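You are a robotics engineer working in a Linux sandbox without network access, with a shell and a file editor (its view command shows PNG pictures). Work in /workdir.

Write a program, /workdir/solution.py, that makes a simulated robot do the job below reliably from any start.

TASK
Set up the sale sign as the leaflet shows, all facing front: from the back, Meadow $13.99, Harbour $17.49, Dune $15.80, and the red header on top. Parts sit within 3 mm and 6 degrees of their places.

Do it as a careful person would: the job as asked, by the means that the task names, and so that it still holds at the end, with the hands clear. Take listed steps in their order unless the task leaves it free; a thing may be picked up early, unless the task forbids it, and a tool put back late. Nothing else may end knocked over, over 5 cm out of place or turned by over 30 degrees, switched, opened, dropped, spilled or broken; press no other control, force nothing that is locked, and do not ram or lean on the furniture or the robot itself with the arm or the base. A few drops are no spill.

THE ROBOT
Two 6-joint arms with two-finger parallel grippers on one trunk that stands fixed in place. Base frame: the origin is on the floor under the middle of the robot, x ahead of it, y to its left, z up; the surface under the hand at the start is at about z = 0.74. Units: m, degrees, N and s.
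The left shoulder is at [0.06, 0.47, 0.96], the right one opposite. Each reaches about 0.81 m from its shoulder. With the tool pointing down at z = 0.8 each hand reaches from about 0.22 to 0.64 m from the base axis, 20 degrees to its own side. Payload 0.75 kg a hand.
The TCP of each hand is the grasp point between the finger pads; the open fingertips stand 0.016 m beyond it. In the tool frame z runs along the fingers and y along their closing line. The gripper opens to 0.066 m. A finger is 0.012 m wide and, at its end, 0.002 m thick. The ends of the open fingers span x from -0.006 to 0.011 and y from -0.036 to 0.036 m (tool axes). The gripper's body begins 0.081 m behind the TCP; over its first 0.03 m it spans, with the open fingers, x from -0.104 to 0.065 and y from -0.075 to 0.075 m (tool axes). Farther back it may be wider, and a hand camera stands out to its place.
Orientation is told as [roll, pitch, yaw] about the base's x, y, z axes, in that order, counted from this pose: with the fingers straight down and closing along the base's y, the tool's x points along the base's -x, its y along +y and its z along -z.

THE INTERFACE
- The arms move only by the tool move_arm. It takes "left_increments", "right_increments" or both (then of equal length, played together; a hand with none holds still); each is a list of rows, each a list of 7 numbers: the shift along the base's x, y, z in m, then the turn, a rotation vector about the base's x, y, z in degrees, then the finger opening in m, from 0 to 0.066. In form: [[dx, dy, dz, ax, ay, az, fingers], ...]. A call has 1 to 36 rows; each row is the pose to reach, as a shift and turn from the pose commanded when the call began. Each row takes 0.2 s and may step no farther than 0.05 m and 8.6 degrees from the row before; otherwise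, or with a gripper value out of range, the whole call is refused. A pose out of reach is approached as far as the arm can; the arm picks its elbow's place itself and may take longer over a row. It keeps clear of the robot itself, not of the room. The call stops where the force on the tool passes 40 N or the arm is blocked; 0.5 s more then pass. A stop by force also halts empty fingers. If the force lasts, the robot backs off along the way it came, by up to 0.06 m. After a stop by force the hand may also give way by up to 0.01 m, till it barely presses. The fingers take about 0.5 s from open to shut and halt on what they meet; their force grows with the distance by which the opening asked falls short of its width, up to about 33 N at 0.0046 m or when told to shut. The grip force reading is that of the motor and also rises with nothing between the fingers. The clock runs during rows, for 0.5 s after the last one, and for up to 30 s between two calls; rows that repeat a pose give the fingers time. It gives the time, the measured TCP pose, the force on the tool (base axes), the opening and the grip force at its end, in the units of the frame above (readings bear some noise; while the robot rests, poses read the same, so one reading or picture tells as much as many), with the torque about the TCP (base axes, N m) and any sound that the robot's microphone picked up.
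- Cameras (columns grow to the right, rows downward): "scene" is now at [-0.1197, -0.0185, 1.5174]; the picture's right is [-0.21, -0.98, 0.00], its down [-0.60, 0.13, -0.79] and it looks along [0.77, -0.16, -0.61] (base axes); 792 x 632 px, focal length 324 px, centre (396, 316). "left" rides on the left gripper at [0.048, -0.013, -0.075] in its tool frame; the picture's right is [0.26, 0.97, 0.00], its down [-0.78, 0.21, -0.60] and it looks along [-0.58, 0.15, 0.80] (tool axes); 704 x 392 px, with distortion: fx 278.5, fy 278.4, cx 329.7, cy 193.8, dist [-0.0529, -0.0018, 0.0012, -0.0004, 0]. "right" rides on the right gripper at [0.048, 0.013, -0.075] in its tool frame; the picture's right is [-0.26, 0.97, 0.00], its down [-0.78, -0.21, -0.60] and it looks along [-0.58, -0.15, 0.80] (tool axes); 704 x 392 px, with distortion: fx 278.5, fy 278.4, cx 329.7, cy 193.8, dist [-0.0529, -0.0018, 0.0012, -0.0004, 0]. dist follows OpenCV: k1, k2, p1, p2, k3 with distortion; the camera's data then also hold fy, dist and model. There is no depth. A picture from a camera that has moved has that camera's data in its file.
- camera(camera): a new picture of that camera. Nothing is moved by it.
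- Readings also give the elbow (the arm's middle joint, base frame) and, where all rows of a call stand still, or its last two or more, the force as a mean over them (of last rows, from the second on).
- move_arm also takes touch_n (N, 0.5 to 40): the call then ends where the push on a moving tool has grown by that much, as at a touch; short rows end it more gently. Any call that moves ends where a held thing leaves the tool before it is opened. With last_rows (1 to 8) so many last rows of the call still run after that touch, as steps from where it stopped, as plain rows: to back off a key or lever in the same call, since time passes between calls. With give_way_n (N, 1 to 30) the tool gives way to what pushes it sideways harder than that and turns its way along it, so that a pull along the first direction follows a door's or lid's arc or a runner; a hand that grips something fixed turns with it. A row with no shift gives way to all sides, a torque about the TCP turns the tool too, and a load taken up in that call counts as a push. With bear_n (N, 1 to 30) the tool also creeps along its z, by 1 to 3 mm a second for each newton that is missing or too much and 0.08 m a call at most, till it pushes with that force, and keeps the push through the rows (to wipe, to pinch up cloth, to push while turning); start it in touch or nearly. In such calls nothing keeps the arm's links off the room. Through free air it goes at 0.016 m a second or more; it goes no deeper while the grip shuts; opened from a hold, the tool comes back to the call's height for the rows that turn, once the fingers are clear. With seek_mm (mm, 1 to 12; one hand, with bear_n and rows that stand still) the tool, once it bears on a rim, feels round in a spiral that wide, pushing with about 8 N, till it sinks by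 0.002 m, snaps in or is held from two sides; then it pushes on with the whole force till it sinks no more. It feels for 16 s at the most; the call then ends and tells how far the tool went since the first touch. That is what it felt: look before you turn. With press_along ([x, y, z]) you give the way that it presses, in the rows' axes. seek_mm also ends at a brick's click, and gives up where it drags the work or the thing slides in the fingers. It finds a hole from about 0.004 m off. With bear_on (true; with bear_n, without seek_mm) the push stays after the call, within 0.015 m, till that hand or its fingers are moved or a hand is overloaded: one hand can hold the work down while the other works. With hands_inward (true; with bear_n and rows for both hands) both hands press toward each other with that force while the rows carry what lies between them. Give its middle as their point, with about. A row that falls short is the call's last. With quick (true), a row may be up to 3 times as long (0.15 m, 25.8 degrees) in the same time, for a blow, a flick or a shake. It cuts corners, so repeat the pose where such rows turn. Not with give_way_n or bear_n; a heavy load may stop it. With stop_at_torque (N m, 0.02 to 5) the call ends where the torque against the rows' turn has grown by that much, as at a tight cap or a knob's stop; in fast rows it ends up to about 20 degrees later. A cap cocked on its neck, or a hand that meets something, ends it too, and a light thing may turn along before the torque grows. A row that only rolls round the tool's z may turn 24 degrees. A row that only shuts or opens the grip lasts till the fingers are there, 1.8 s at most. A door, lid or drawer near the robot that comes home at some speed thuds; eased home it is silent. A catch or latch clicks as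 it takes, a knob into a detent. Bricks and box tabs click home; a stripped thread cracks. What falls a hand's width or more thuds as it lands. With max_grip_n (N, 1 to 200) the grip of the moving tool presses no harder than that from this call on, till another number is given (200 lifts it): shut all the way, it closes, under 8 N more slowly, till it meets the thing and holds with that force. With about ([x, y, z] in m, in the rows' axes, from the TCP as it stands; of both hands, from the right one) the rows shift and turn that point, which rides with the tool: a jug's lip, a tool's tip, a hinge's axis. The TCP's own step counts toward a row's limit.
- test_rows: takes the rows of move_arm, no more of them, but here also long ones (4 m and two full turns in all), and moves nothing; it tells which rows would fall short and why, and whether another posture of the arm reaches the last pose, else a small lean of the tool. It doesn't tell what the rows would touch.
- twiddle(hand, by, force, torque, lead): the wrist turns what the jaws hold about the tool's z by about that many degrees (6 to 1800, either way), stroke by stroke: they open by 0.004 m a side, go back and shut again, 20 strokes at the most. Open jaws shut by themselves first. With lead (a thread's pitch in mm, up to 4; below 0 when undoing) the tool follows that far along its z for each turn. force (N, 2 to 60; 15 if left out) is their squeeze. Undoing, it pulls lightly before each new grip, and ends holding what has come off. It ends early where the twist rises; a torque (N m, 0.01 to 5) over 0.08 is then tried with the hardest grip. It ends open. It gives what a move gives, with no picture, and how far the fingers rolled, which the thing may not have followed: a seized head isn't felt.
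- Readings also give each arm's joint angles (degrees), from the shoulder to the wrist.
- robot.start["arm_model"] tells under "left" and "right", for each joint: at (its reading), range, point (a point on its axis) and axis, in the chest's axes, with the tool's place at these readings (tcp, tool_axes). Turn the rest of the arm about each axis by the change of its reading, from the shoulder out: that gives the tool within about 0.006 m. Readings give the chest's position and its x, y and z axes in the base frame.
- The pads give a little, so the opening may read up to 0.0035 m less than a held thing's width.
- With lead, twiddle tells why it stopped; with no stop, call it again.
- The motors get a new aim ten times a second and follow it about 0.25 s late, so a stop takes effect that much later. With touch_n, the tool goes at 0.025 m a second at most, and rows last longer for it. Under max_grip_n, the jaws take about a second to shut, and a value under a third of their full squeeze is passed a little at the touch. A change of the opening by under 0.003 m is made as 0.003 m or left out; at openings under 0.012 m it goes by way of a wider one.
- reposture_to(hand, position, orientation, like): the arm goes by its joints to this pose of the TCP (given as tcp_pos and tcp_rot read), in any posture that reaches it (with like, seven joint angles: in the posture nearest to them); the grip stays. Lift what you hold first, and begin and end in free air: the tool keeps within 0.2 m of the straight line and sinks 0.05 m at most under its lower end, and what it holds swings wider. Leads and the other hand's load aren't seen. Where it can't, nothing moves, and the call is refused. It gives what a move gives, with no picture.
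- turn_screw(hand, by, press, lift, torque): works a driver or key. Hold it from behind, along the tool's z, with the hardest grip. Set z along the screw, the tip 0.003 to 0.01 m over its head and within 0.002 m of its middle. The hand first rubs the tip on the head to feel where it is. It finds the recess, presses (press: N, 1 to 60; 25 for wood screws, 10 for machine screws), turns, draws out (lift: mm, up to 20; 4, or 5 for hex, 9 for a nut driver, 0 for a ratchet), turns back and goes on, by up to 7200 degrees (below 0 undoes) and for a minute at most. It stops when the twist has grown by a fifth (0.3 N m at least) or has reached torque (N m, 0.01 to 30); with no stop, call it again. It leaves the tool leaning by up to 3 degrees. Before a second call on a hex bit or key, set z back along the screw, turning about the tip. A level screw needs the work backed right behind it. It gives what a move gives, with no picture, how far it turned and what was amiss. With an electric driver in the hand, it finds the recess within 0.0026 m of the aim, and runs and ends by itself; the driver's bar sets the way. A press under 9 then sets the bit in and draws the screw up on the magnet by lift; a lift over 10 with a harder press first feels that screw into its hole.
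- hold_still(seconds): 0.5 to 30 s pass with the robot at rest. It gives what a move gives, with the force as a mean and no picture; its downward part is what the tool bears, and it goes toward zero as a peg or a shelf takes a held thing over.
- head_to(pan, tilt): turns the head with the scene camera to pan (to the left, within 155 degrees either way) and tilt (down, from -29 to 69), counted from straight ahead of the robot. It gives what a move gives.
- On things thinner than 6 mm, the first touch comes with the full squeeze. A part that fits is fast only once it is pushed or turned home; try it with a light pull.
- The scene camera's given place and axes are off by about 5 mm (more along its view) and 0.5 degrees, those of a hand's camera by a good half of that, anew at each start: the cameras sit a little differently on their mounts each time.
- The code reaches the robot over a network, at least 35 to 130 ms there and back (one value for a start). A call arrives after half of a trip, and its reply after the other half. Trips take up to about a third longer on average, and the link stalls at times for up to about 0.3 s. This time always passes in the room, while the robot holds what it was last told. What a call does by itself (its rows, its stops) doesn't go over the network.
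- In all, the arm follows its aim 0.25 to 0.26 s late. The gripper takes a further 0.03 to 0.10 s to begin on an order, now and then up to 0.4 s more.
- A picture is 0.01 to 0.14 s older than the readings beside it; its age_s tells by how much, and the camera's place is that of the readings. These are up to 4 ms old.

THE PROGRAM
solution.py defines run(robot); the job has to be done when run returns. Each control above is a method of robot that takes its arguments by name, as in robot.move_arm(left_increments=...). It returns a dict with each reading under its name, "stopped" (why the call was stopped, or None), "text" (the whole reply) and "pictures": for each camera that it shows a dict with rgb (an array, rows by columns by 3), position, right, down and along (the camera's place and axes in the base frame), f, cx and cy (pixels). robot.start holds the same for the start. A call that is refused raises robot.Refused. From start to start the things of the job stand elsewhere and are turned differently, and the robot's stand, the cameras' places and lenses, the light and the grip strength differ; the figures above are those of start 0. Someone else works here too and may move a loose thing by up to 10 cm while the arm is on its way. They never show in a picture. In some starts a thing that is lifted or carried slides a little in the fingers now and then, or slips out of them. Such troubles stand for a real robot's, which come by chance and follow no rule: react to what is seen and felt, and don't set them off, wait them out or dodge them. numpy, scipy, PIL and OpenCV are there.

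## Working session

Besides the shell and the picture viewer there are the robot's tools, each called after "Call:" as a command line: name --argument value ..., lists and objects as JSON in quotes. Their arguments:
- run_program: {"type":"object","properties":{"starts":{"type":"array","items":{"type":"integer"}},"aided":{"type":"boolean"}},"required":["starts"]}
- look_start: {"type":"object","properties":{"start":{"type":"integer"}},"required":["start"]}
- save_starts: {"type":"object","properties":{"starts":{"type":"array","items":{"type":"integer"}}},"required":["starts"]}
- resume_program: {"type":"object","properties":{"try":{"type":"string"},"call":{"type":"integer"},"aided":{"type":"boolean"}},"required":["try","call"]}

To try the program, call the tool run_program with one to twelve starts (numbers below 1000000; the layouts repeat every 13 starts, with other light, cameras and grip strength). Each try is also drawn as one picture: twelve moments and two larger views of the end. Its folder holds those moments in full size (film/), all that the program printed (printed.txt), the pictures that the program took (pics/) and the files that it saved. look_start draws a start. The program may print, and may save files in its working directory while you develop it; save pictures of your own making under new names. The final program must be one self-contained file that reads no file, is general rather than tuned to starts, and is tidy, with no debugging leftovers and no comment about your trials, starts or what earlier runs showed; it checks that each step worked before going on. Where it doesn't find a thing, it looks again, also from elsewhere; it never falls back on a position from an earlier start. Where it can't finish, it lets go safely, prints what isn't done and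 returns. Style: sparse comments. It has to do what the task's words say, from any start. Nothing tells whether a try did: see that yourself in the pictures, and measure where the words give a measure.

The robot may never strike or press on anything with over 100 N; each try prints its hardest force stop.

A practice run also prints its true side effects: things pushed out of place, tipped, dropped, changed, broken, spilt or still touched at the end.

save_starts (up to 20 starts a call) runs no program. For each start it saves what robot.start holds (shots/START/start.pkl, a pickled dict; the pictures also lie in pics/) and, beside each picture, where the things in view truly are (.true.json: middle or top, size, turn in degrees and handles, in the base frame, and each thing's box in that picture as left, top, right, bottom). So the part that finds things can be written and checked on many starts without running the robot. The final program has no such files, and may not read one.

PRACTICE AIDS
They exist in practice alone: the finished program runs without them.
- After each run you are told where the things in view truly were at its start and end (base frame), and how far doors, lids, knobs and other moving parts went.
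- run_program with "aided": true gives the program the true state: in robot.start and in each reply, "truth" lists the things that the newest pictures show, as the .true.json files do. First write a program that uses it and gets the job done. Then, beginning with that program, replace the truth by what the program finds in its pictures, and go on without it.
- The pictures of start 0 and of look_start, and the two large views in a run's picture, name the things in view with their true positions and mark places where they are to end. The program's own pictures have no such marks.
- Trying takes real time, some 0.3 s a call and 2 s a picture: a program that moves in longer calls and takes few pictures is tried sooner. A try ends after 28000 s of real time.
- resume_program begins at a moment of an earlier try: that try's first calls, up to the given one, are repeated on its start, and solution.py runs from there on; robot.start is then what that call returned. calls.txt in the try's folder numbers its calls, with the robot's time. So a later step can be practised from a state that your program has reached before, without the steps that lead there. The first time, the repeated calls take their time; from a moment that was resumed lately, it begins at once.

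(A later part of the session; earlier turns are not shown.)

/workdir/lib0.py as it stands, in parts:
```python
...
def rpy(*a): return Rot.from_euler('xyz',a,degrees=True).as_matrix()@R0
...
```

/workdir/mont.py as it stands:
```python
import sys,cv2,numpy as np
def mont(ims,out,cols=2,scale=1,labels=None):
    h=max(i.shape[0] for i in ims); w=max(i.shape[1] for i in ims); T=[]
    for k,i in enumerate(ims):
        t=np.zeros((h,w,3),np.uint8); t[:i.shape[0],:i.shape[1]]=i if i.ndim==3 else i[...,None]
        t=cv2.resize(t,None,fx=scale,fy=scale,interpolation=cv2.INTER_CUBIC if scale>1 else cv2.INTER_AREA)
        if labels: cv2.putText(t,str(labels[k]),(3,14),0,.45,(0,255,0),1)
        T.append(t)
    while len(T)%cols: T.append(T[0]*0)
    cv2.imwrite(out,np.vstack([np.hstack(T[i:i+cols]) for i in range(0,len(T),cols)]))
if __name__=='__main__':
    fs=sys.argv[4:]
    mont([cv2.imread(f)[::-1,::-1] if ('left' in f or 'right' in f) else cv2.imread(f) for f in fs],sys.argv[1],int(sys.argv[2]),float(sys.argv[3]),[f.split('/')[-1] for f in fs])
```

View /workdir/v/a.png

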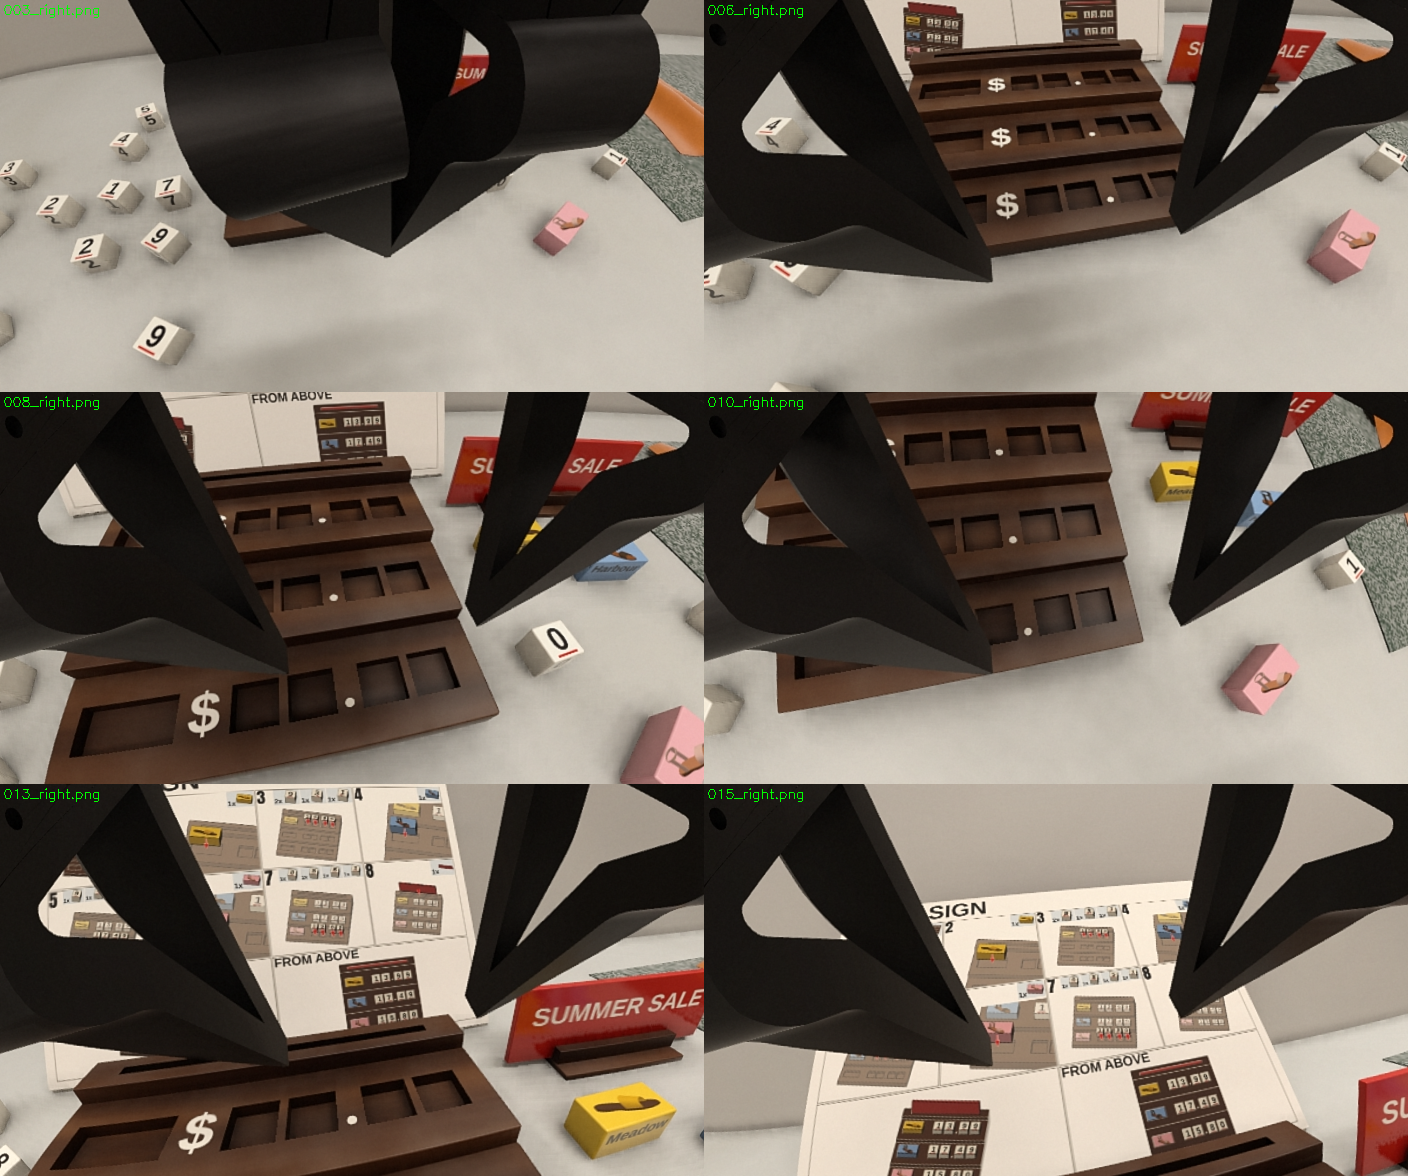

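View /workdir/v/b.png

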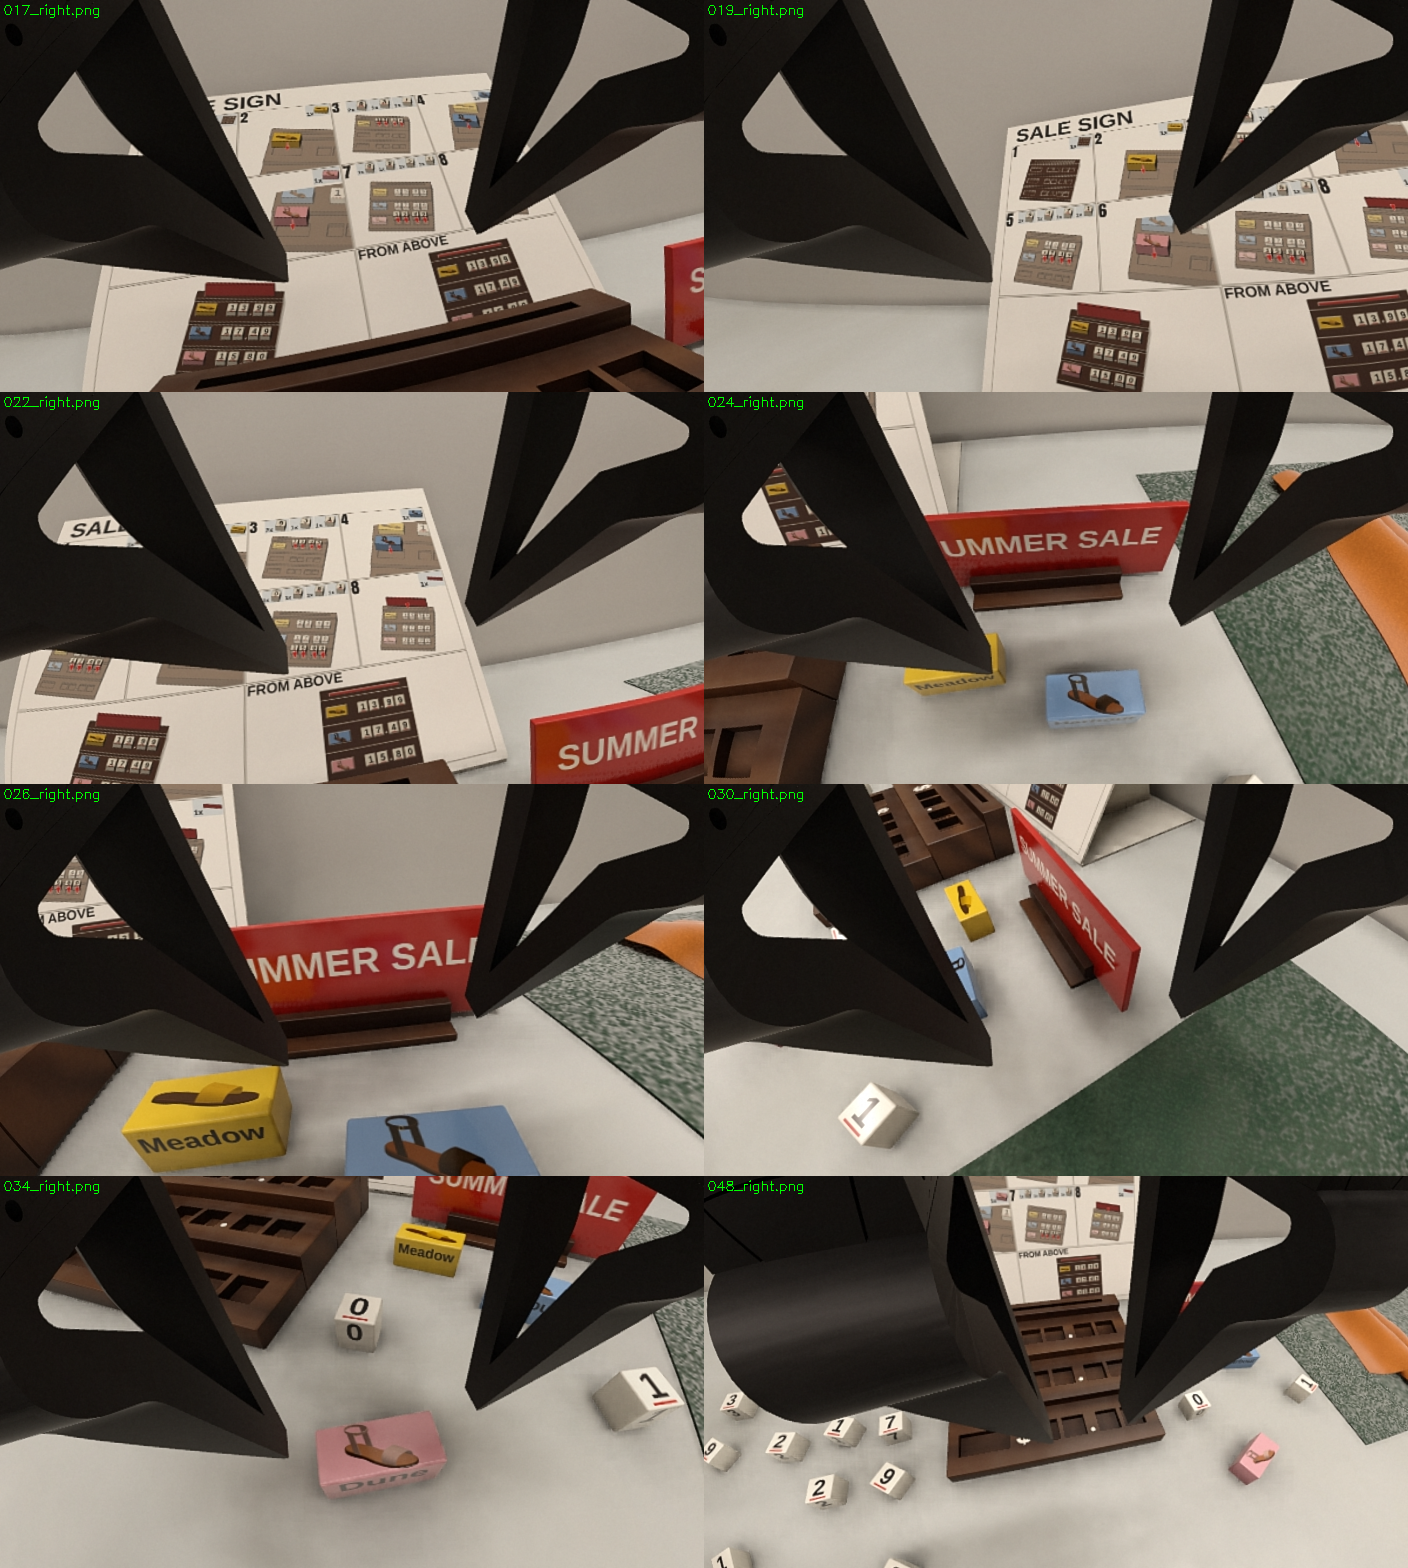

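```bash
cd /workdir; P=runs/004_start0/pics; python3 mont.py v/a.png 2 1 $P/042_left.png $P/044_left.png $P/047_left.png $P/053_left.png $P/055_left.png; python3 -c "
import cv2,numpy as np
a=[cv2.resize(cv2.imread(f'$P/{n}_scene.png')[170:420,270:520],None,fx=3,fy=3,interpolation=cv2.INTER_CUBIC) for n in ('038','045')]
a=np.hstack(a); cv2.imwrite('v/b.png',(255*(a/255)**.6).astype('u1'))"
```

```text
(no output)
```

View /workdir/v/a.png

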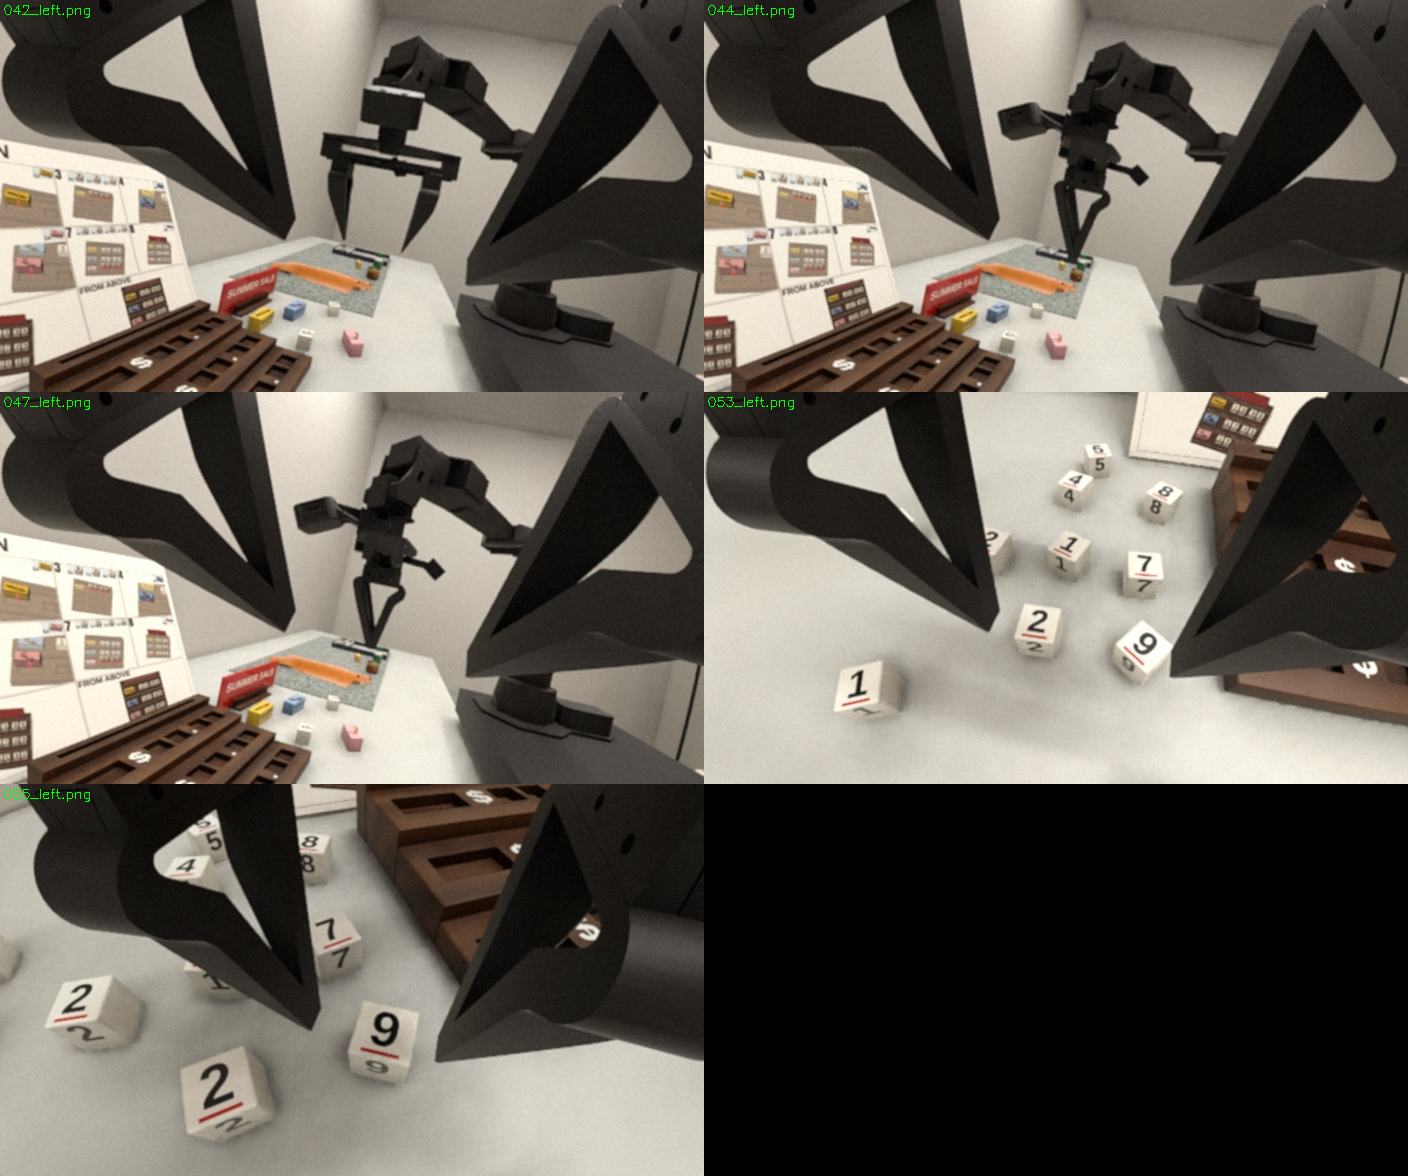

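View /workdir/v/b.png

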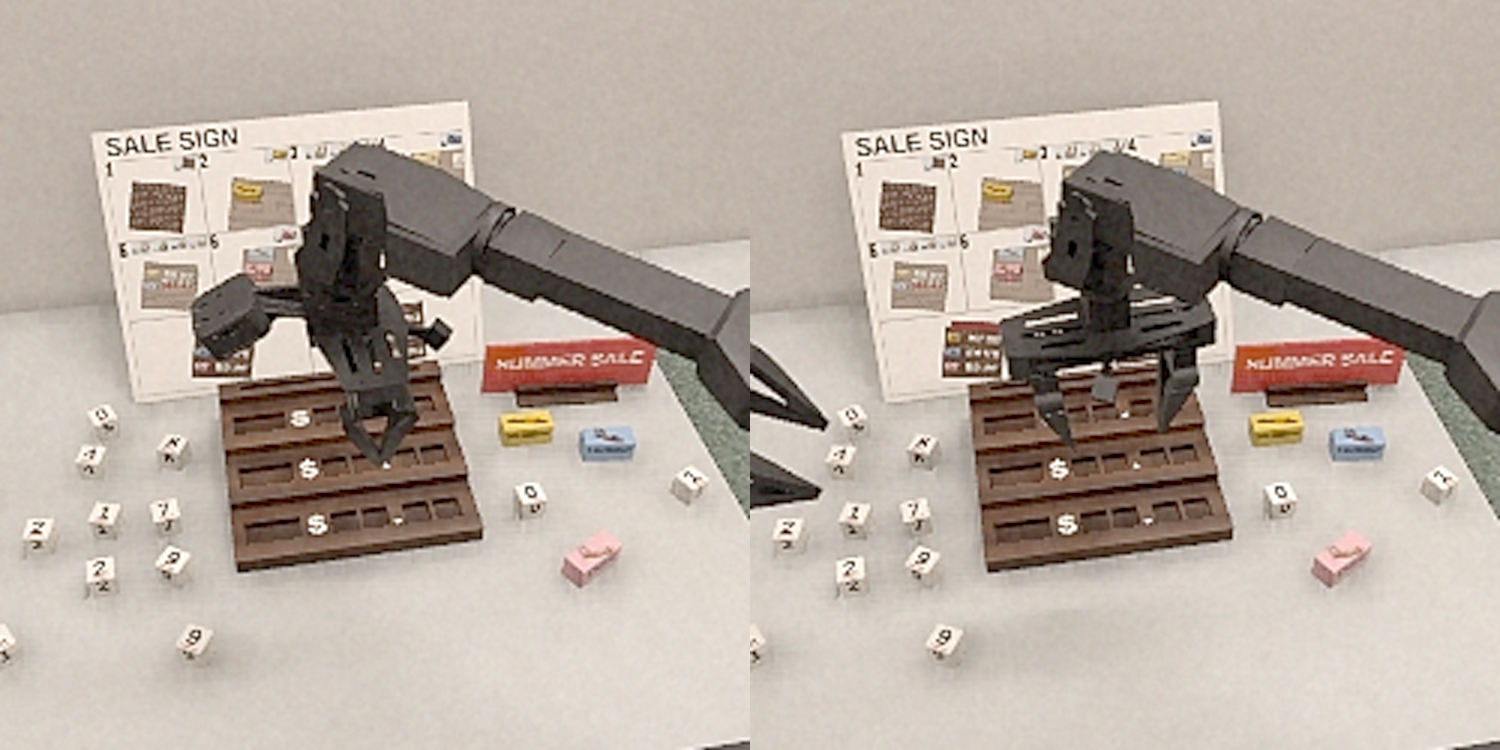

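Call:
run_program --starts '[0]'

```text
start 0: the program ran to its end; ended at 190 s after 200 calls; force stops 0; side effects: none; picture: runs/005_start0/film.png
truly, at the start (base frame, m): dune style block middle [0.421, -0.331, 0.754], turned -61.0 degrees; harbour style block middle [0.571, -0.4, 0.754], turned -98.0 degrees; meadow style block middle [0.61, -0.319, 0.754], turned -92.0 degrees; number one cube middle [0.551, 0.14, 0.754], turned -109.0 degrees; number five cube middle [0.698, 0.146, 0.754], turned -67.0 degrees; number eight cube middle [0.639, 0.069, 0.754], turned -117.0 degrees; number zero cube middle [0.504, -0.292, 0.754], turned -84.0 degrees; number one cube middle [0.497, -0.465, 0.754], turned -65.0 degrees; number seven cube middle [0.545, 0.08, 0.754], turned -82.0 degrees; number four cube middle [0.638, 0.156, 0.754], turned -106.0 degrees; number nine cube middle [0.387, 0.057, 0.754], turned -120.0 degrees; number one cube middle [0.415, 0.232, 0.754], turned -61.0 degrees; number three cube middle [0.615, 0.297, 0.754], turned -89.0 degrees; number nine cube middle [0.48, 0.074, 0.754], turned -124.0 degrees; number nine cube middle [0.545, 0.296, 0.754], turned -120.0 degrees; sale header middle [0.677, -0.386, 0.781], turned -95.0 degrees
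truly, at the end (base frame, m): dune style block middle [0.421, -0.331, 0.754], turned -61.0 degrees; harbour style block middle [0.571, -0.4, 0.754], turned -98.0 degrees; meadow style block middle [0.61, -0.319, 0.754], turned -92.0 degrees; number one cube middle [0.551, 0.14, 0.754], turned -109.0 degrees; number five cube middle [0.698, 0.146, 0.754], turned -67.0 degrees; number eight cube middle [0.639, 0.069, 0.754], turned -117.0 degrees; number zero cube middle [0.504, -0.292, 0.754], turned -84.0 degrees; number one cube middle [0.497, -0.465, 0.754], turned -65.0 degrees; number seven cube middle [0.545, 0.08, 0.754], turned -82.0 degrees; number four cube middle [0.638, 0.156, 0.754], turned -106.0 degrees; number nine cube middle [0.387, 0.057, 0.754], turned -120.0 degrees; number one cube middle [0.415, 0.232, 0.754], turned -61.0 degrees; number three cube middle [0.615, 0.297, 0.754], turned -89.0 degrees; number nine cube middle [0.48, 0.074, 0.754], turned -124.0 degrees; number nine cube middle [0.545, 0.296, 0.754], turned -120.0 degrees; sale header middle [0.677, -0.386, 0.781], turned -95.0 degrees
[36.6, 52.5, 0.0, 49.5, -6.2, 72.2, 38.1] [15.4, 12.8, -1.3] []
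right [ 0.55  -0.136  0.86 ] err [ -6.3  -1.4 -23.6] [-1.2  1.7  0. ] [36.5, 51.9, 0.0, 50.4, -6.2, 71.8, 38.0] [16.9, 12.8, -0.4] []
right [ 0.55   -0.1372  0.86  ] err [ -6.3  -1.5 -23.7] [-1.2  1.7  0. ] [36.4, 51.7, 0.0, 50.8, -6.2, 71.6, 37.9] [17.7, 13.0, -1.7] []
right [ 0.55   -0.1384  0.86  ] err [ -6.4  -1.3 -24.7] [-1.2  1.7  0. ] [36.3, 51.6, 0.0, 51.3, -6.2, 71.2, 37.9] [16.2, 13.3, -2.1] []
right [ 0.55   -0.1396  0.86  ] err [ -5.6  -2.3 -24.3] [-1.2  1.6  0. ] [36.1, 51.3, 0.0, 51.7, -6.2, 71.0, 37.6] [16.8, 12.8, -1.3] []
right [ 0.55   -0.1408  0.86  ] err [ -5.7  -1.7 -24. ] [-1.2  1.6  0. ] [36.0, 51.1, 0.0, 52.0, -6.2, 70.9, 37.6] [17.0, 13.8, -1.3] []
right [ 0.55  -0.142  0.86 ] err [ -5.8  -1.4 -23.6] [-1.2  1.6  0. ] [36.0, 51.0, 0.0, 52.2, -6.2, 70.8, 37.5] [17.0, 11.7, -1.0] []
right [ 0.55   -0.1408  0.86  ] err [ -5.7  -2.7 -23.4] [-1.2  1.6  0. ] [36.0, 51.0, 0.0, 52.3, -6.2, 70.8, 37.5] [5.2, 4.8, -3.1] []
right [ 0.55   -0.1396  0.86  ] err [ -5.6  -3.9 -22.9] [-1.1  1.6  0. ] [36.0, 50.9, 0.0, 52.3, -6.2, 70.8, 37.5] [2.5, 1.9, -2.5] []
right [ 0.55   -0.1384  0.86  ] err [ -5.4  -4.8 -21.8] [-1.1  1.6  0. ] [36.0, 50.9, 0.0, 52.1, -6.2, 70.9, 37.5] [-5.5, -4.2, -4.5] []
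right [ 0.55   -0.1372  0.86  ] err [ -4.3  -5.2 -18.6] [-1.   1.3 -0.1] [36.0, 50.8, 0.0, 51.6, -6.2, 71.3, 37.5] [-6.4, -3.6, -3.1] []
right [ 0.55  -0.136  0.86 ] err [ -3.9  -4.9 -15.9] [-0.8  1.2  0.1] [36.1, 50.8, 0.0, 51.1, -6.1, 71.5, 37.5] [-8.6, -6.8, -2.6] []
right [ 0.55   -0.1348  0.86  ] err [ -3.9  -4.2 -13.8] [-0.7  1.  -0. ] [36.2, 50.8, 0.0, 50.8, -6.1, 71.6, 37.7] [-9.8, -8.4, -2.4] []
right [ 0.55   -0.1336  0.86  ] err [ -2.  -4. -10.] [-0.4  0.6  0. ] [36.2, 50.8, 0.0, 50.1, -6.1, 72.0, 37.7] [-6.7, -5.2, -1.5] []
right [ 0.55   -0.1324  0.86  ] err [-2.8 -4.3 -9.7] [-0.4  0.6  0. ] [36.3, 50.7, 0.0, 50.1, -6.1, 72.0, 37.8] [-11.2, -9.5, -1.5] []
right [ 0.55   -0.1312  0.86  ] err [-2.2 -4.2 -7.4] [-0.3  0.4 -0.1] [36.4, 50.7, 0.0, 49.6, -6.1, 72.2, 37.9] [-7.5, -7.0, -1.2] []
right [ 0.55 -0.13  0.86] err [-2.3 -3.9 -4.9] [-0.2  0.3 -0. ] [36.5, 50.7, 0.0, 49.2, -6.1, 72.4, 37.9] [-14.0, -10.8, -1.3] []
[0.5483, -0.1335, 0.8554] [36.6, 50.8, 0.0, 49.0, -6.1, 72.5, 37.9]
[0.5484, -0.1331, 0.8557] [36.6, 50.8, 0.0, 48.9, -6.1, 72.5, 38.0]
[0.5484, -0.1326, 0.8559] [36.6, 50.9, 0.0, 48.8, -6.1, 72.5, 38.0]
[0.5483, -0.1324, 0.8559] [36.6, 50.9, 0.0, 48.8, -6.1, 72.6, 38.0]
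```

```bash
cd /workdir; cp runs/005_start0/log.pkl log_b.pkl; python3 -c "import matplotlib" ; cat > ik.py <<'E'
import numpy as np
from scipy.spatial.transform import Rotation as Rot
SIDE={'left':1,'right':-1}
def rx(a): c,s=np.cos(a),np.sin(a); return np.array([[1,0,0],[0,c,-s],[0,s,c]])
def ry(a): c,s=np.cos(a),np.sin(a); return np.array([[c,0,s],[0,1,0],[-s,0,c]])
def rz(a): c,s=np.cos(a),np.sin(a); return np.array([[c,-s,0],[s,c,0],[0,0,1]])
T0=ry(np.pi/2)
def fk(h,q):
    # q: azimuth, shoulder, elbow(reading-90), forearm roll, pitch, roll (rad), right-arm signs
    R=rz(q[0])@ry(q[1]); p=np.array([.06,.47*SIDE[h],.96])+R@[.05955,0,.3]
    R=R@ry(q[2]); p=p+R@[.3,0,0]; R=R@rx(q[3])@ry(q[4])@rx(q[5])@T0
    return p+R[:,2]*.1998,R
def ik(h,p,R):
    w=p-R[:,2]*.1998-[.06,.47*SIDE[h],.96]; a=np.arctan2(w[1],w[0]); r=np.hypot(w[0],w[1]); d=np.linalg.norm(w)
    L=np.hypot(.05955,.3); o=np.arctan2(.05955,.3)
    b=np.arccos(np.clip((d*d-L*L-.09)/(2*L*.3),-1,1))
    s=np.arctan2(r,w[2])-np.arctan2(.3*np.sin(b),L+.3*np.cos(b))-o; e=b+o-np.pi/2
    M=(rz(a)@ry(s+e)).T@R@T0.T
    return np.array([a,s,e,np.arctan2(M[1,0],-M[2,0]),np.arccos(M[0,0]),np.arctan2(M[0,1],M[0,2])])
def fromread(h,q):
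    q=np.radians(np.delete(q,2)); q[2]-=np.pi/2
    if h=='left': q*=[-1,1,1,-1,1,-1]
    return q
E
python3 - <<'E'
from ik import *; from lib0 import *
np.set_printoptions(precision=2,suppress=True,linewidth=200)
fr=pickle.load(open('runs/005_start0/fr.pkl','rb'))
for i,(p,R,r) in enumerate(fr):
    if i%2 and i>44: continue
    qc=np.degrees(ik('right',p,R)); qr=np.degrees(fromread('right',r['right_joint angles'])); qm=np.degrees(ik('right',np.array(r['right_tcp_pos']),rpy(*r['right_tcp_rot'])))
    print(i,(p-[.55,-.13,.86])*1e3,(np.array(r['right_tcp_pos'])-[.55,-.13,.86])*1e3,'cmd',qc[:3],'err',qr-qc, (qm-qr)[:3] if i%20==0 else '')
E
```

```text
0 [0. 0. 0.] [-4.2 -0.5 -2.3] cmd [ 36.75  51.36 -42.91] err [ 0.15 -0.56  1.51  0.12 -0.5   0.21] [ 0.01 -0.07  0.09]
1 [0. 0. 3.] [-3.3 -0.5 -0.9] cmd [ 36.75  51.22 -43.22] err [ 0.15 -0.42  1.62  0.1  -0.75  0.16] 
2 [0. 0. 6.] [-3.3 -1.  -0.8] cmd [ 36.75  51.09 -43.55] err [ 0.05 -0.29  1.85  0.09 -1.11  0.21] 
3 [0. 0. 9.] [-3.9 -1.3 -0.5] cmd [ 36.75  50.96 -43.89] err [ 0.05 -0.16  2.19  0.08 -1.37  0.16] 
4 [ 0.  0. 12.] [-3.9 -1.7  1.3] cmd [ 36.75  50.85 -44.24] err [ 0.05 -0.05  2.14  0.06 -1.24  0.21] 
5 [ 0.  0. 15.] [-4.7 -2.1  2.3] cmd [ 36.75  50.73 -44.61] err [ 0.05  0.07  2.31  0.05 -1.31  0.27] 
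6 [ 0.  0. 18.] [-3.5 -1.5  7.1] cmd [ 36.75  50.63 -44.99] err [ 0.05  0.07  1.89  0.04 -1.19  0.22] 
7 [ 0.  0. 21.] [-3.6 -1.7  8.2] cmd [ 36.75  50.54 -45.38] err [ 0.05  0.16  2.08  0.02 -1.28  0.17] 
8 [ 0.  0. 24.] [-3.8 -2.3  9.7] cmd [ 36.75  50.45 -45.79] err [ 0.05  0.25  2.19  0.01 -1.27  0.13] 
9 [ 0.  0. 27.] [-3.7 -2.2 12.9] cmd [ 36.75  50.37 -46.22] err [ 0.05  0.33  2.02  0.   -1.17  0.18] 
10 [ 0.  0. 30.] [-3.3 -1.8 16.3] cmd [ 36.75  50.3  -46.65] err [ 0.05  0.3   1.95 -0.01 -1.18  0.24] 
11 [ 0.  0. 27.] [-2.6 -1.7 16.9] cmd [ 36.75  50.37 -46.22] err [ 0.05  0.23  1.42  0.   -0.67  0.18] 
12 [ 0.  0. 24.] [-1.9 -1.  16.8] cmd [ 36.75  50.45 -45.79] err [ 0.05  0.25  0.89  0.01 -0.47  0.13] 
13 [ 0.  0. 21.] [-2.  -0.8 13. ] cmd [ 36.75  50.54 -45.38] err [ 0.05  0.16  1.18  0.02 -0.78  0.07] 
14 [ 0.  0. 18.] [-2.  -0.7 10.1] cmd [ 36.75  50.63 -44.99] err [ 0.05  0.07  1.29  0.04 -0.89  0.02] 
15 [ 0.  0. 15.] [-2.  -1.   8.1] cmd [ 36.75  50.73 -44.61] err [ 0.05 -0.03  1.21  0.05 -0.81 -0.03] 
16 [ 0.  0. 12.] [-2.  -0.8  5.9] cmd [ 36.75  50.85 -44.24] err [ 0.05 -0.05  1.24  0.06 -0.84 -0.09] 
17 [0. 0. 9.] [-1.8 -0.6  3.9] cmd [ 36.75  50.96 -43.89] err [ 0.05 -0.16  1.29  0.08 -0.87 -0.04] 
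18 [0. 0. 6.] [-1.2 -0.5  3.1] cmd [ 36.75  51.09 -43.55] err [ 0.05 -0.29  1.15  0.09 -0.81 -0.09] 
19 [0. 0. 3.] [-1.9 -0.6 -0.5] cmd [ 36.75  51.22 -43.22] err [ 0.05 -0.42  1.42  0.1  -0.95 -0.04] 
20 [0. 0. 0.] [-1.7 -0.2 -1.8] cmd [ 36.75  51.36 -42.91] err [ 0.05 -0.46  1.31  0.12 -0.9  -0.09] [-0.01 -0.15  0.21]
21 [ 0.  0. -3.] [-1.6 -0.4 -4. ] cmd [ 36.75  51.5  -42.61] err [ 0.05 -0.6   1.41  0.13 -0.96 -0.14] 
22 [ 0.  0. -6.] [-1.1 -0.2 -5. ] cmd [ 36.75  51.65 -42.31] err [ 0.05 -0.75  1.31  0.15 -0.92 -0.09] 
23 [ 0.  0. -9.] [-1.5 -0.2 -7.9] cmd [ 36.75  51.81 -42.03] err [ 0.05 -0.91  1.43  0.16 -0.88 -0.04] 
24 [  0.   0. -12.] [-1.   0.3 -9.6] cmd [ 36.75  51.97 -41.76] err [ 0.05 -0.87  1.26  0.18 -0.95 -0.09] 
25 [  0.   0. -15.] [ -1.4  -0.1 -13.6] cmd [ 36.75  52.14 -41.51] err [ 0.05 -0.94  1.51  0.19 -1.03 -0.04] 
26 [  0.   0. -18.] [ -1.   -0.1 -15.9] cmd [ 36.75  52.31 -41.26] err [ 0.05 -0.81  1.26  0.21 -0.91 -0.09] 
27 [  0.   0. -21.] [ -1.2   0.  -18.6] cmd [ 36.75  52.49 -41.02] err [ 0.05 -0.79  1.12  0.22 -0.7  -0.04] 
28 [  0.   0. -24.] [ -1.1  -0.3 -21.2] cmd [ 36.75  52.68 -40.79] err [ 0.05 -0.98  1.29  0.24 -0.89 -0.09] 
29 [  0.   0. -27.] [ -1.2   0.  -23.8] cmd [ 36.75  52.87 -40.58] err [-0.05 -1.07  1.48  0.26 -0.98 -0.14] 
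30 [  0.   0. -30.] [ -1.1   0.  -26.9] cmd [ 36.75  53.06 -40.37] err [-0.05 -1.06  1.47  0.17 -0.98 -0.08] 
31 [  0.   0. -27.] [ -1.5  -0.4 -27.7] cmd [ 36.75  52.87 -40.58] err [-0.05 -0.77  1.68  0.16 -1.38  0.06] 
32 [  0.   0. -24.] [ -2.4  -1.2 -27.8] cmd [ 36.75  52.68 -40.79] err [-0.05 -0.58  1.89  0.14 -1.39  0.11] 
33 [  0.   0. -21.] [ -3.5  -2.  -28. ] cmd [ 36.75  52.49 -41.02] err [-0.05 -0.39  2.12  0.12 -1.3   0.16] 
34 [  0.   0. -18.] [ -4.7  -2.9 -27.8] cmd [ 36.75  52.31 -41.26] err [-0.05 -0.21  2.36  0.11 -1.31  0.21] 
35 [  0.   0. -15.] [ -4.2  -2.8 -25.4] cmd [ 36.75  52.14 -41.51] err [-0.05 -0.04  2.11  0.09 -1.23  0.16] 
36 [  0.   0. -12.] [ -4.7  -3.2 -24.9] cmd [ 36.75  51.97 -41.76] err [-0.05  0.03  2.26  0.08 -1.35  0.21] 
37 [ 0.  0. -9.] [ -4.   -3.  -21.8] cmd [ 36.75  51.81 -42.03] err [-0.05  0.19  1.93  0.06 -1.18  0.26] 
38 [ 0.  0. -6.] [ -4.8  -3.2 -20.7] cmd [ 36.75  51.65 -42.31] err [-0.05  0.35  2.11  0.05 -1.22  0.31] 
39 [ 0.  0. -3.] [ -3.6  -2.5 -15.8] cmd [ 36.75  51.5  -42.61] err [-0.05  0.5   1.51  0.03 -0.96  0.26] 
40 [0. 0. 0.] [ -3.4  -2.3 -15.5] cmd [ 36.75  51.36 -42.91] err [-0.05  0.64  1.71  0.02 -1.3   0.31] [ 0.05 -0.11  0.17]
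41 [0. 0. 0.] [ -3.5  -2.3 -15.4] cmd [ 36.75  51.36 -42.91] err [-0.05  0.64  1.71  0.02 -1.3   0.31] 
42 [1.2 0.  0. ] [ -3.8  -2.7 -14.6] cmd [ 36.68  51.66 -43.5 ] err [ 0.02  0.24  2.2  -0.   -1.27  0.31] 
43 [2.4 0.  0. ] [ -2.3  -1.7 -10.8] cmd [ 36.61  51.97 -44.09] err [ 0.09 -0.07  2.19 -0.02 -1.25  0.22] 
44 [3.6 0.  0. ] [-1.2 -2.2 -9.1] cmd [ 36.53  52.29 -44.7 ] err [ 0.07 -0.39  2.5  -0.04 -1.33  0.22] 
46 [6. 0. 0.] [ 2.8 -1.2 -3. ] cmd [ 36.39  52.94 -45.95] err [ 0.11 -0.94  2.35 -0.08 -1.41  0.14] 
48 [8.4 0.  0. ] [ 5.6 -0.6 -2.6] cmd [ 36.25  53.62 -47.25] err [ 0.15 -0.82  2.05 -0.02 -1.22  0.15] 
50 [10.8  0.   0. ] [ 6.8 -0.5 -2.4] cmd [ 36.11  54.32 -48.61] err [ 0.19 -1.12  2.71 -0.05 -1.56  0.27] 
52 [10.8  0.   0. ] [ 8.3 -0.6 -2.9] cmd [ 36.11  54.32 -48.61] err [ 0.09 -0.72  2.01 -0.05 -1.26  0.17] 
54 [8.4 0.  0. ] [ 6.  -2.2 -9.4] cmd [ 36.25  53.62 -47.25] err [-0.05  0.08  1.65 -0.02 -1.02 -0.05] 
56 [6. 0. 0.] [  4.4  -3.6 -13.3] cmd [ 36.39  52.94 -45.95] err [-0.19  0.76  1.05  0.02 -0.71 -0.16] 
58 [3.6 0.  0. ] [  0.8  -4.4 -20.2] cmd [ 36.53  52.29 -44.7 ] err [-0.23  1.41  1.1   0.06 -0.63 -0.18] 
60 [1.2 0.  0. ] [ -2.8  -5.3 -23.7] cmd [ 36.68  51.66 -43.5 ] err [-0.18  1.54  1.5   0.1  -0.87 -0.19] [-0.05  0.01 -0.08]
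62 [-1.2  0.   0. ] [ -4.4  -5.1 -24.1] cmd [ 36.82  51.05 -42.33] err [-0.22  1.75  1.03  0.14 -0.74 -0.2 ] 
64 [-3.6  0.   0. ] [ -7.3  -4.5 -24.3] cmd [ 36.97  50.46 -41.2 ] err [-0.17  1.74  1.1   0.18 -0.82 -0.11] 
66 [-6.  0.  0.] [ -8.8  -4.8 -24.6] cmd [ 37.12  49.89 -40.11] err [-0.22  2.01  0.71  0.21 -0.62 -0.12] 
68 [-8.4  0.   0. ] [-11.6  -4.3 -23.3] cmd [ 37.26  49.33 -39.05] err [-0.26  1.97  0.65  0.25 -0.53 -0.13] 
70 [-10.8   0.    0. ] [-13.9  -4.4 -23.9] cmd [ 37.41  48.79 -38.01] err [-0.21  1.91  0.71  0.19 -0.56 -0.14] 
72 [-10.8   0.    0. ] [-15.4  -4.2 -23.1] cmd [ 37.41  48.79 -38.01] err [-0.11  1.61  1.31  0.19 -0.86 -0.04] 
74 [-8.4  0.   0. ] [-14.1  -3.2 -19.6] cmd [ 37.26  49.33 -39.05] err [ 0.04  0.87  1.95  0.15 -1.13  0.17] 
76 [-6.  0.  0.] [-11.9  -1.7 -14.8] cmd [ 37.12  49.89 -40.11] err [ 0.18  0.31  2.21  0.11 -1.22  0.28] 
78 [-3.6  0.   0. ] [-8.  -0.9 -7.3] cmd [ 36.97  50.46 -41.2 ] err [ 0.23 -0.36  2.    0.08 -1.12  0.29] 
80 [-1.2  0.   0. ] [-4.2  0.4 -2.4] cmd [ 36.82  51.05 -42.33] err [ 0.18 -0.55  1.53  0.04 -0.94  0.3 ] [ 0.01 -0.05  0.09]
82 [0. 0. 0.] [-3.3 -0.6 -2.1] cmd [ 36.75  51.36 -42.91] err [ 0.15 -0.76  1.91  0.02 -1.1   0.21] 
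84 [0.  2.4 0. ] [-1.7  0.4 -2.2] cmd [ 36.94  51.82 -43.79] err [-0.04 -0.72  1.69  0.03 -1.04  0.06] 
86 [0.  4.8 0. ] [-1.   1.  -2.6] cmd [ 37.14  52.29 -44.7 ] err [-0.24 -0.79  2.    0.05 -1.2  -0.09] 
88 [0.  7.2 0. ] [-1.6  3.4 -3.1] cmd [ 37.33  52.78 -45.64] err [-0.23 -0.98  2.44  0.06 -1.46 -0.14] 
90 [0.  9.6 0. ] [-1.9  6.5 -2.4] cmd [ 37.52  53.28 -46.6 ] err [-0.12 -0.98  2.3   0.07 -1.35 -0.08] 
92 [ 0. 12.  0.] [-1.6  8.8 -2.6] cmd [ 37.71  53.8  -47.61] err [-0.21 -0.9   2.31  0.09 -1.25 -0.12] 
94 [0.  9.6 0. ] [-1.4  9.1 -2.8] cmd [ 37.52  53.28 -46.6 ] err [-0.02 -0.38  1.2   0.07 -0.75  0.02] 
96 [0.  7.2 0. ] [-2.5  6.9 -8.5] cmd [ 37.33  52.78 -45.64] err [ 0.07  0.22  1.14  0.06 -0.86  0.16] 
98 [0.  4.8 0. ] [ -3.3   3.9 -13.5] cmd [ 37.14  52.29 -44.7 ] err [ 0.06  0.71  1.1   0.05 -0.8   0.21] 
100 [0.  2.4 0. ] [ -3.    1.5 -16. ] cmd [ 36.94  51.82 -43.79] err [ 0.06  1.18  0.69  0.03 -0.54  0.16] [ 0.04 -0.01  0.03]
102 [0. 0. 0.] [ -4.5  -1.7 -22.1] cmd [ 36.75  51.36 -42.91] err [ 0.15  1.64  0.91  0.02 -0.7   0.21] 
104 [ 0.  -2.4  0. ] [ -5.3  -4.6 -24.7] cmd [ 36.56  50.91 -42.05] err [ 0.14  1.79  1.15  0.   -0.88  0.16] 
106 [ 0.  -4.8  0. ] [ -5.2  -5.6 -24.1] cmd [ 36.36  50.47 -41.22] err [ 0.24  2.03  0.72 -0.01 -0.56  0.32] 
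108 [ 0.  -7.2  0. ] [ -6.3  -8.7 -23.7] cmd [ 36.16  50.04 -40.4 ] err [ 0.24  1.66  1.2  -0.03 -0.75  0.27] 
110 [ 0.  -9.6  0. ] [ -5.6 -11.9 -24.3] cmd [ 35.97  49.63 -39.61] err [ 0.13  1.67  1.31 -0.04 -0.96  0.13] 
112 [  0. -12.   0.] [ -5.8 -13.4 -23.6] cmd [ 35.77  49.22 -38.83] err [ 0.23  1.78  1.03 -0.06 -0.77  0.2 ] 
114 [ 0.  -9.6  0. ] [ -5.6 -13.5 -22.9] cmd [ 35.97  49.63 -39.61] err [ 0.03  1.27  1.91 -0.04 -1.16  0.03] 
116 [ 0.  -7.2  0. ] [ -4.3 -12.4 -18.6] cmd [ 36.16  50.04 -40.4 ] err [-0.16  0.76  2.   -0.03 -1.05 -0.13] 
118 [ 0.  -4.8  0. ] [ -3.9  -9.  -13.8] cmd [ 36.36  50.47 -41.22] err [-0.16  0.33  2.02  0.09 -1.16 -0.08] 
120 [ 0.  -2.4  0. ] [-2.8 -6.7 -9.7] cmd [ 36.56  50.91 -42.05] err [-0.26 -0.21  2.15  0.1  -1.18 -0.14] [ 0.06 -0.01  0.08]
122 [0. 0. 0.] [-2.3 -3.9 -4.9] cmd [ 36.75  51.36 -42.91] err [-0.25 -0.66  2.11  0.12 -1.2  -0.19] Traceback (most recent call last):
  File "<string>", line 1, in <module>
    import matplotlib
ModuleNotFoundError: No module named 'matplotlib'
```

```bash
cd /workdir; python3 - <<'E'
import pickle,cv2,numpy as np
from mont import mont
L=pickle.load(open('log_b.pkl','rb'))
g=lambda i:(255*(L[i]['pic']['rgb'][...,::-1]/255)**.55).astype('u1')
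mont([g(i) for i in (0,2,3,4)],'v/a.png',2,1,[L[i]['read']['right_finger_gap'] for i in (0,2,3,4)])
mont([g(i)[::-1,::-1] for i in (7,8,9,10)],'v/b.png',2,1)
print([L[i]['read']['right_finger_gap'] for i in range(7)])
E
```

```text
[0.0659, 0.0499, 0.0349, 0.0198, 0.0, 0.0259, 0.0659]
```

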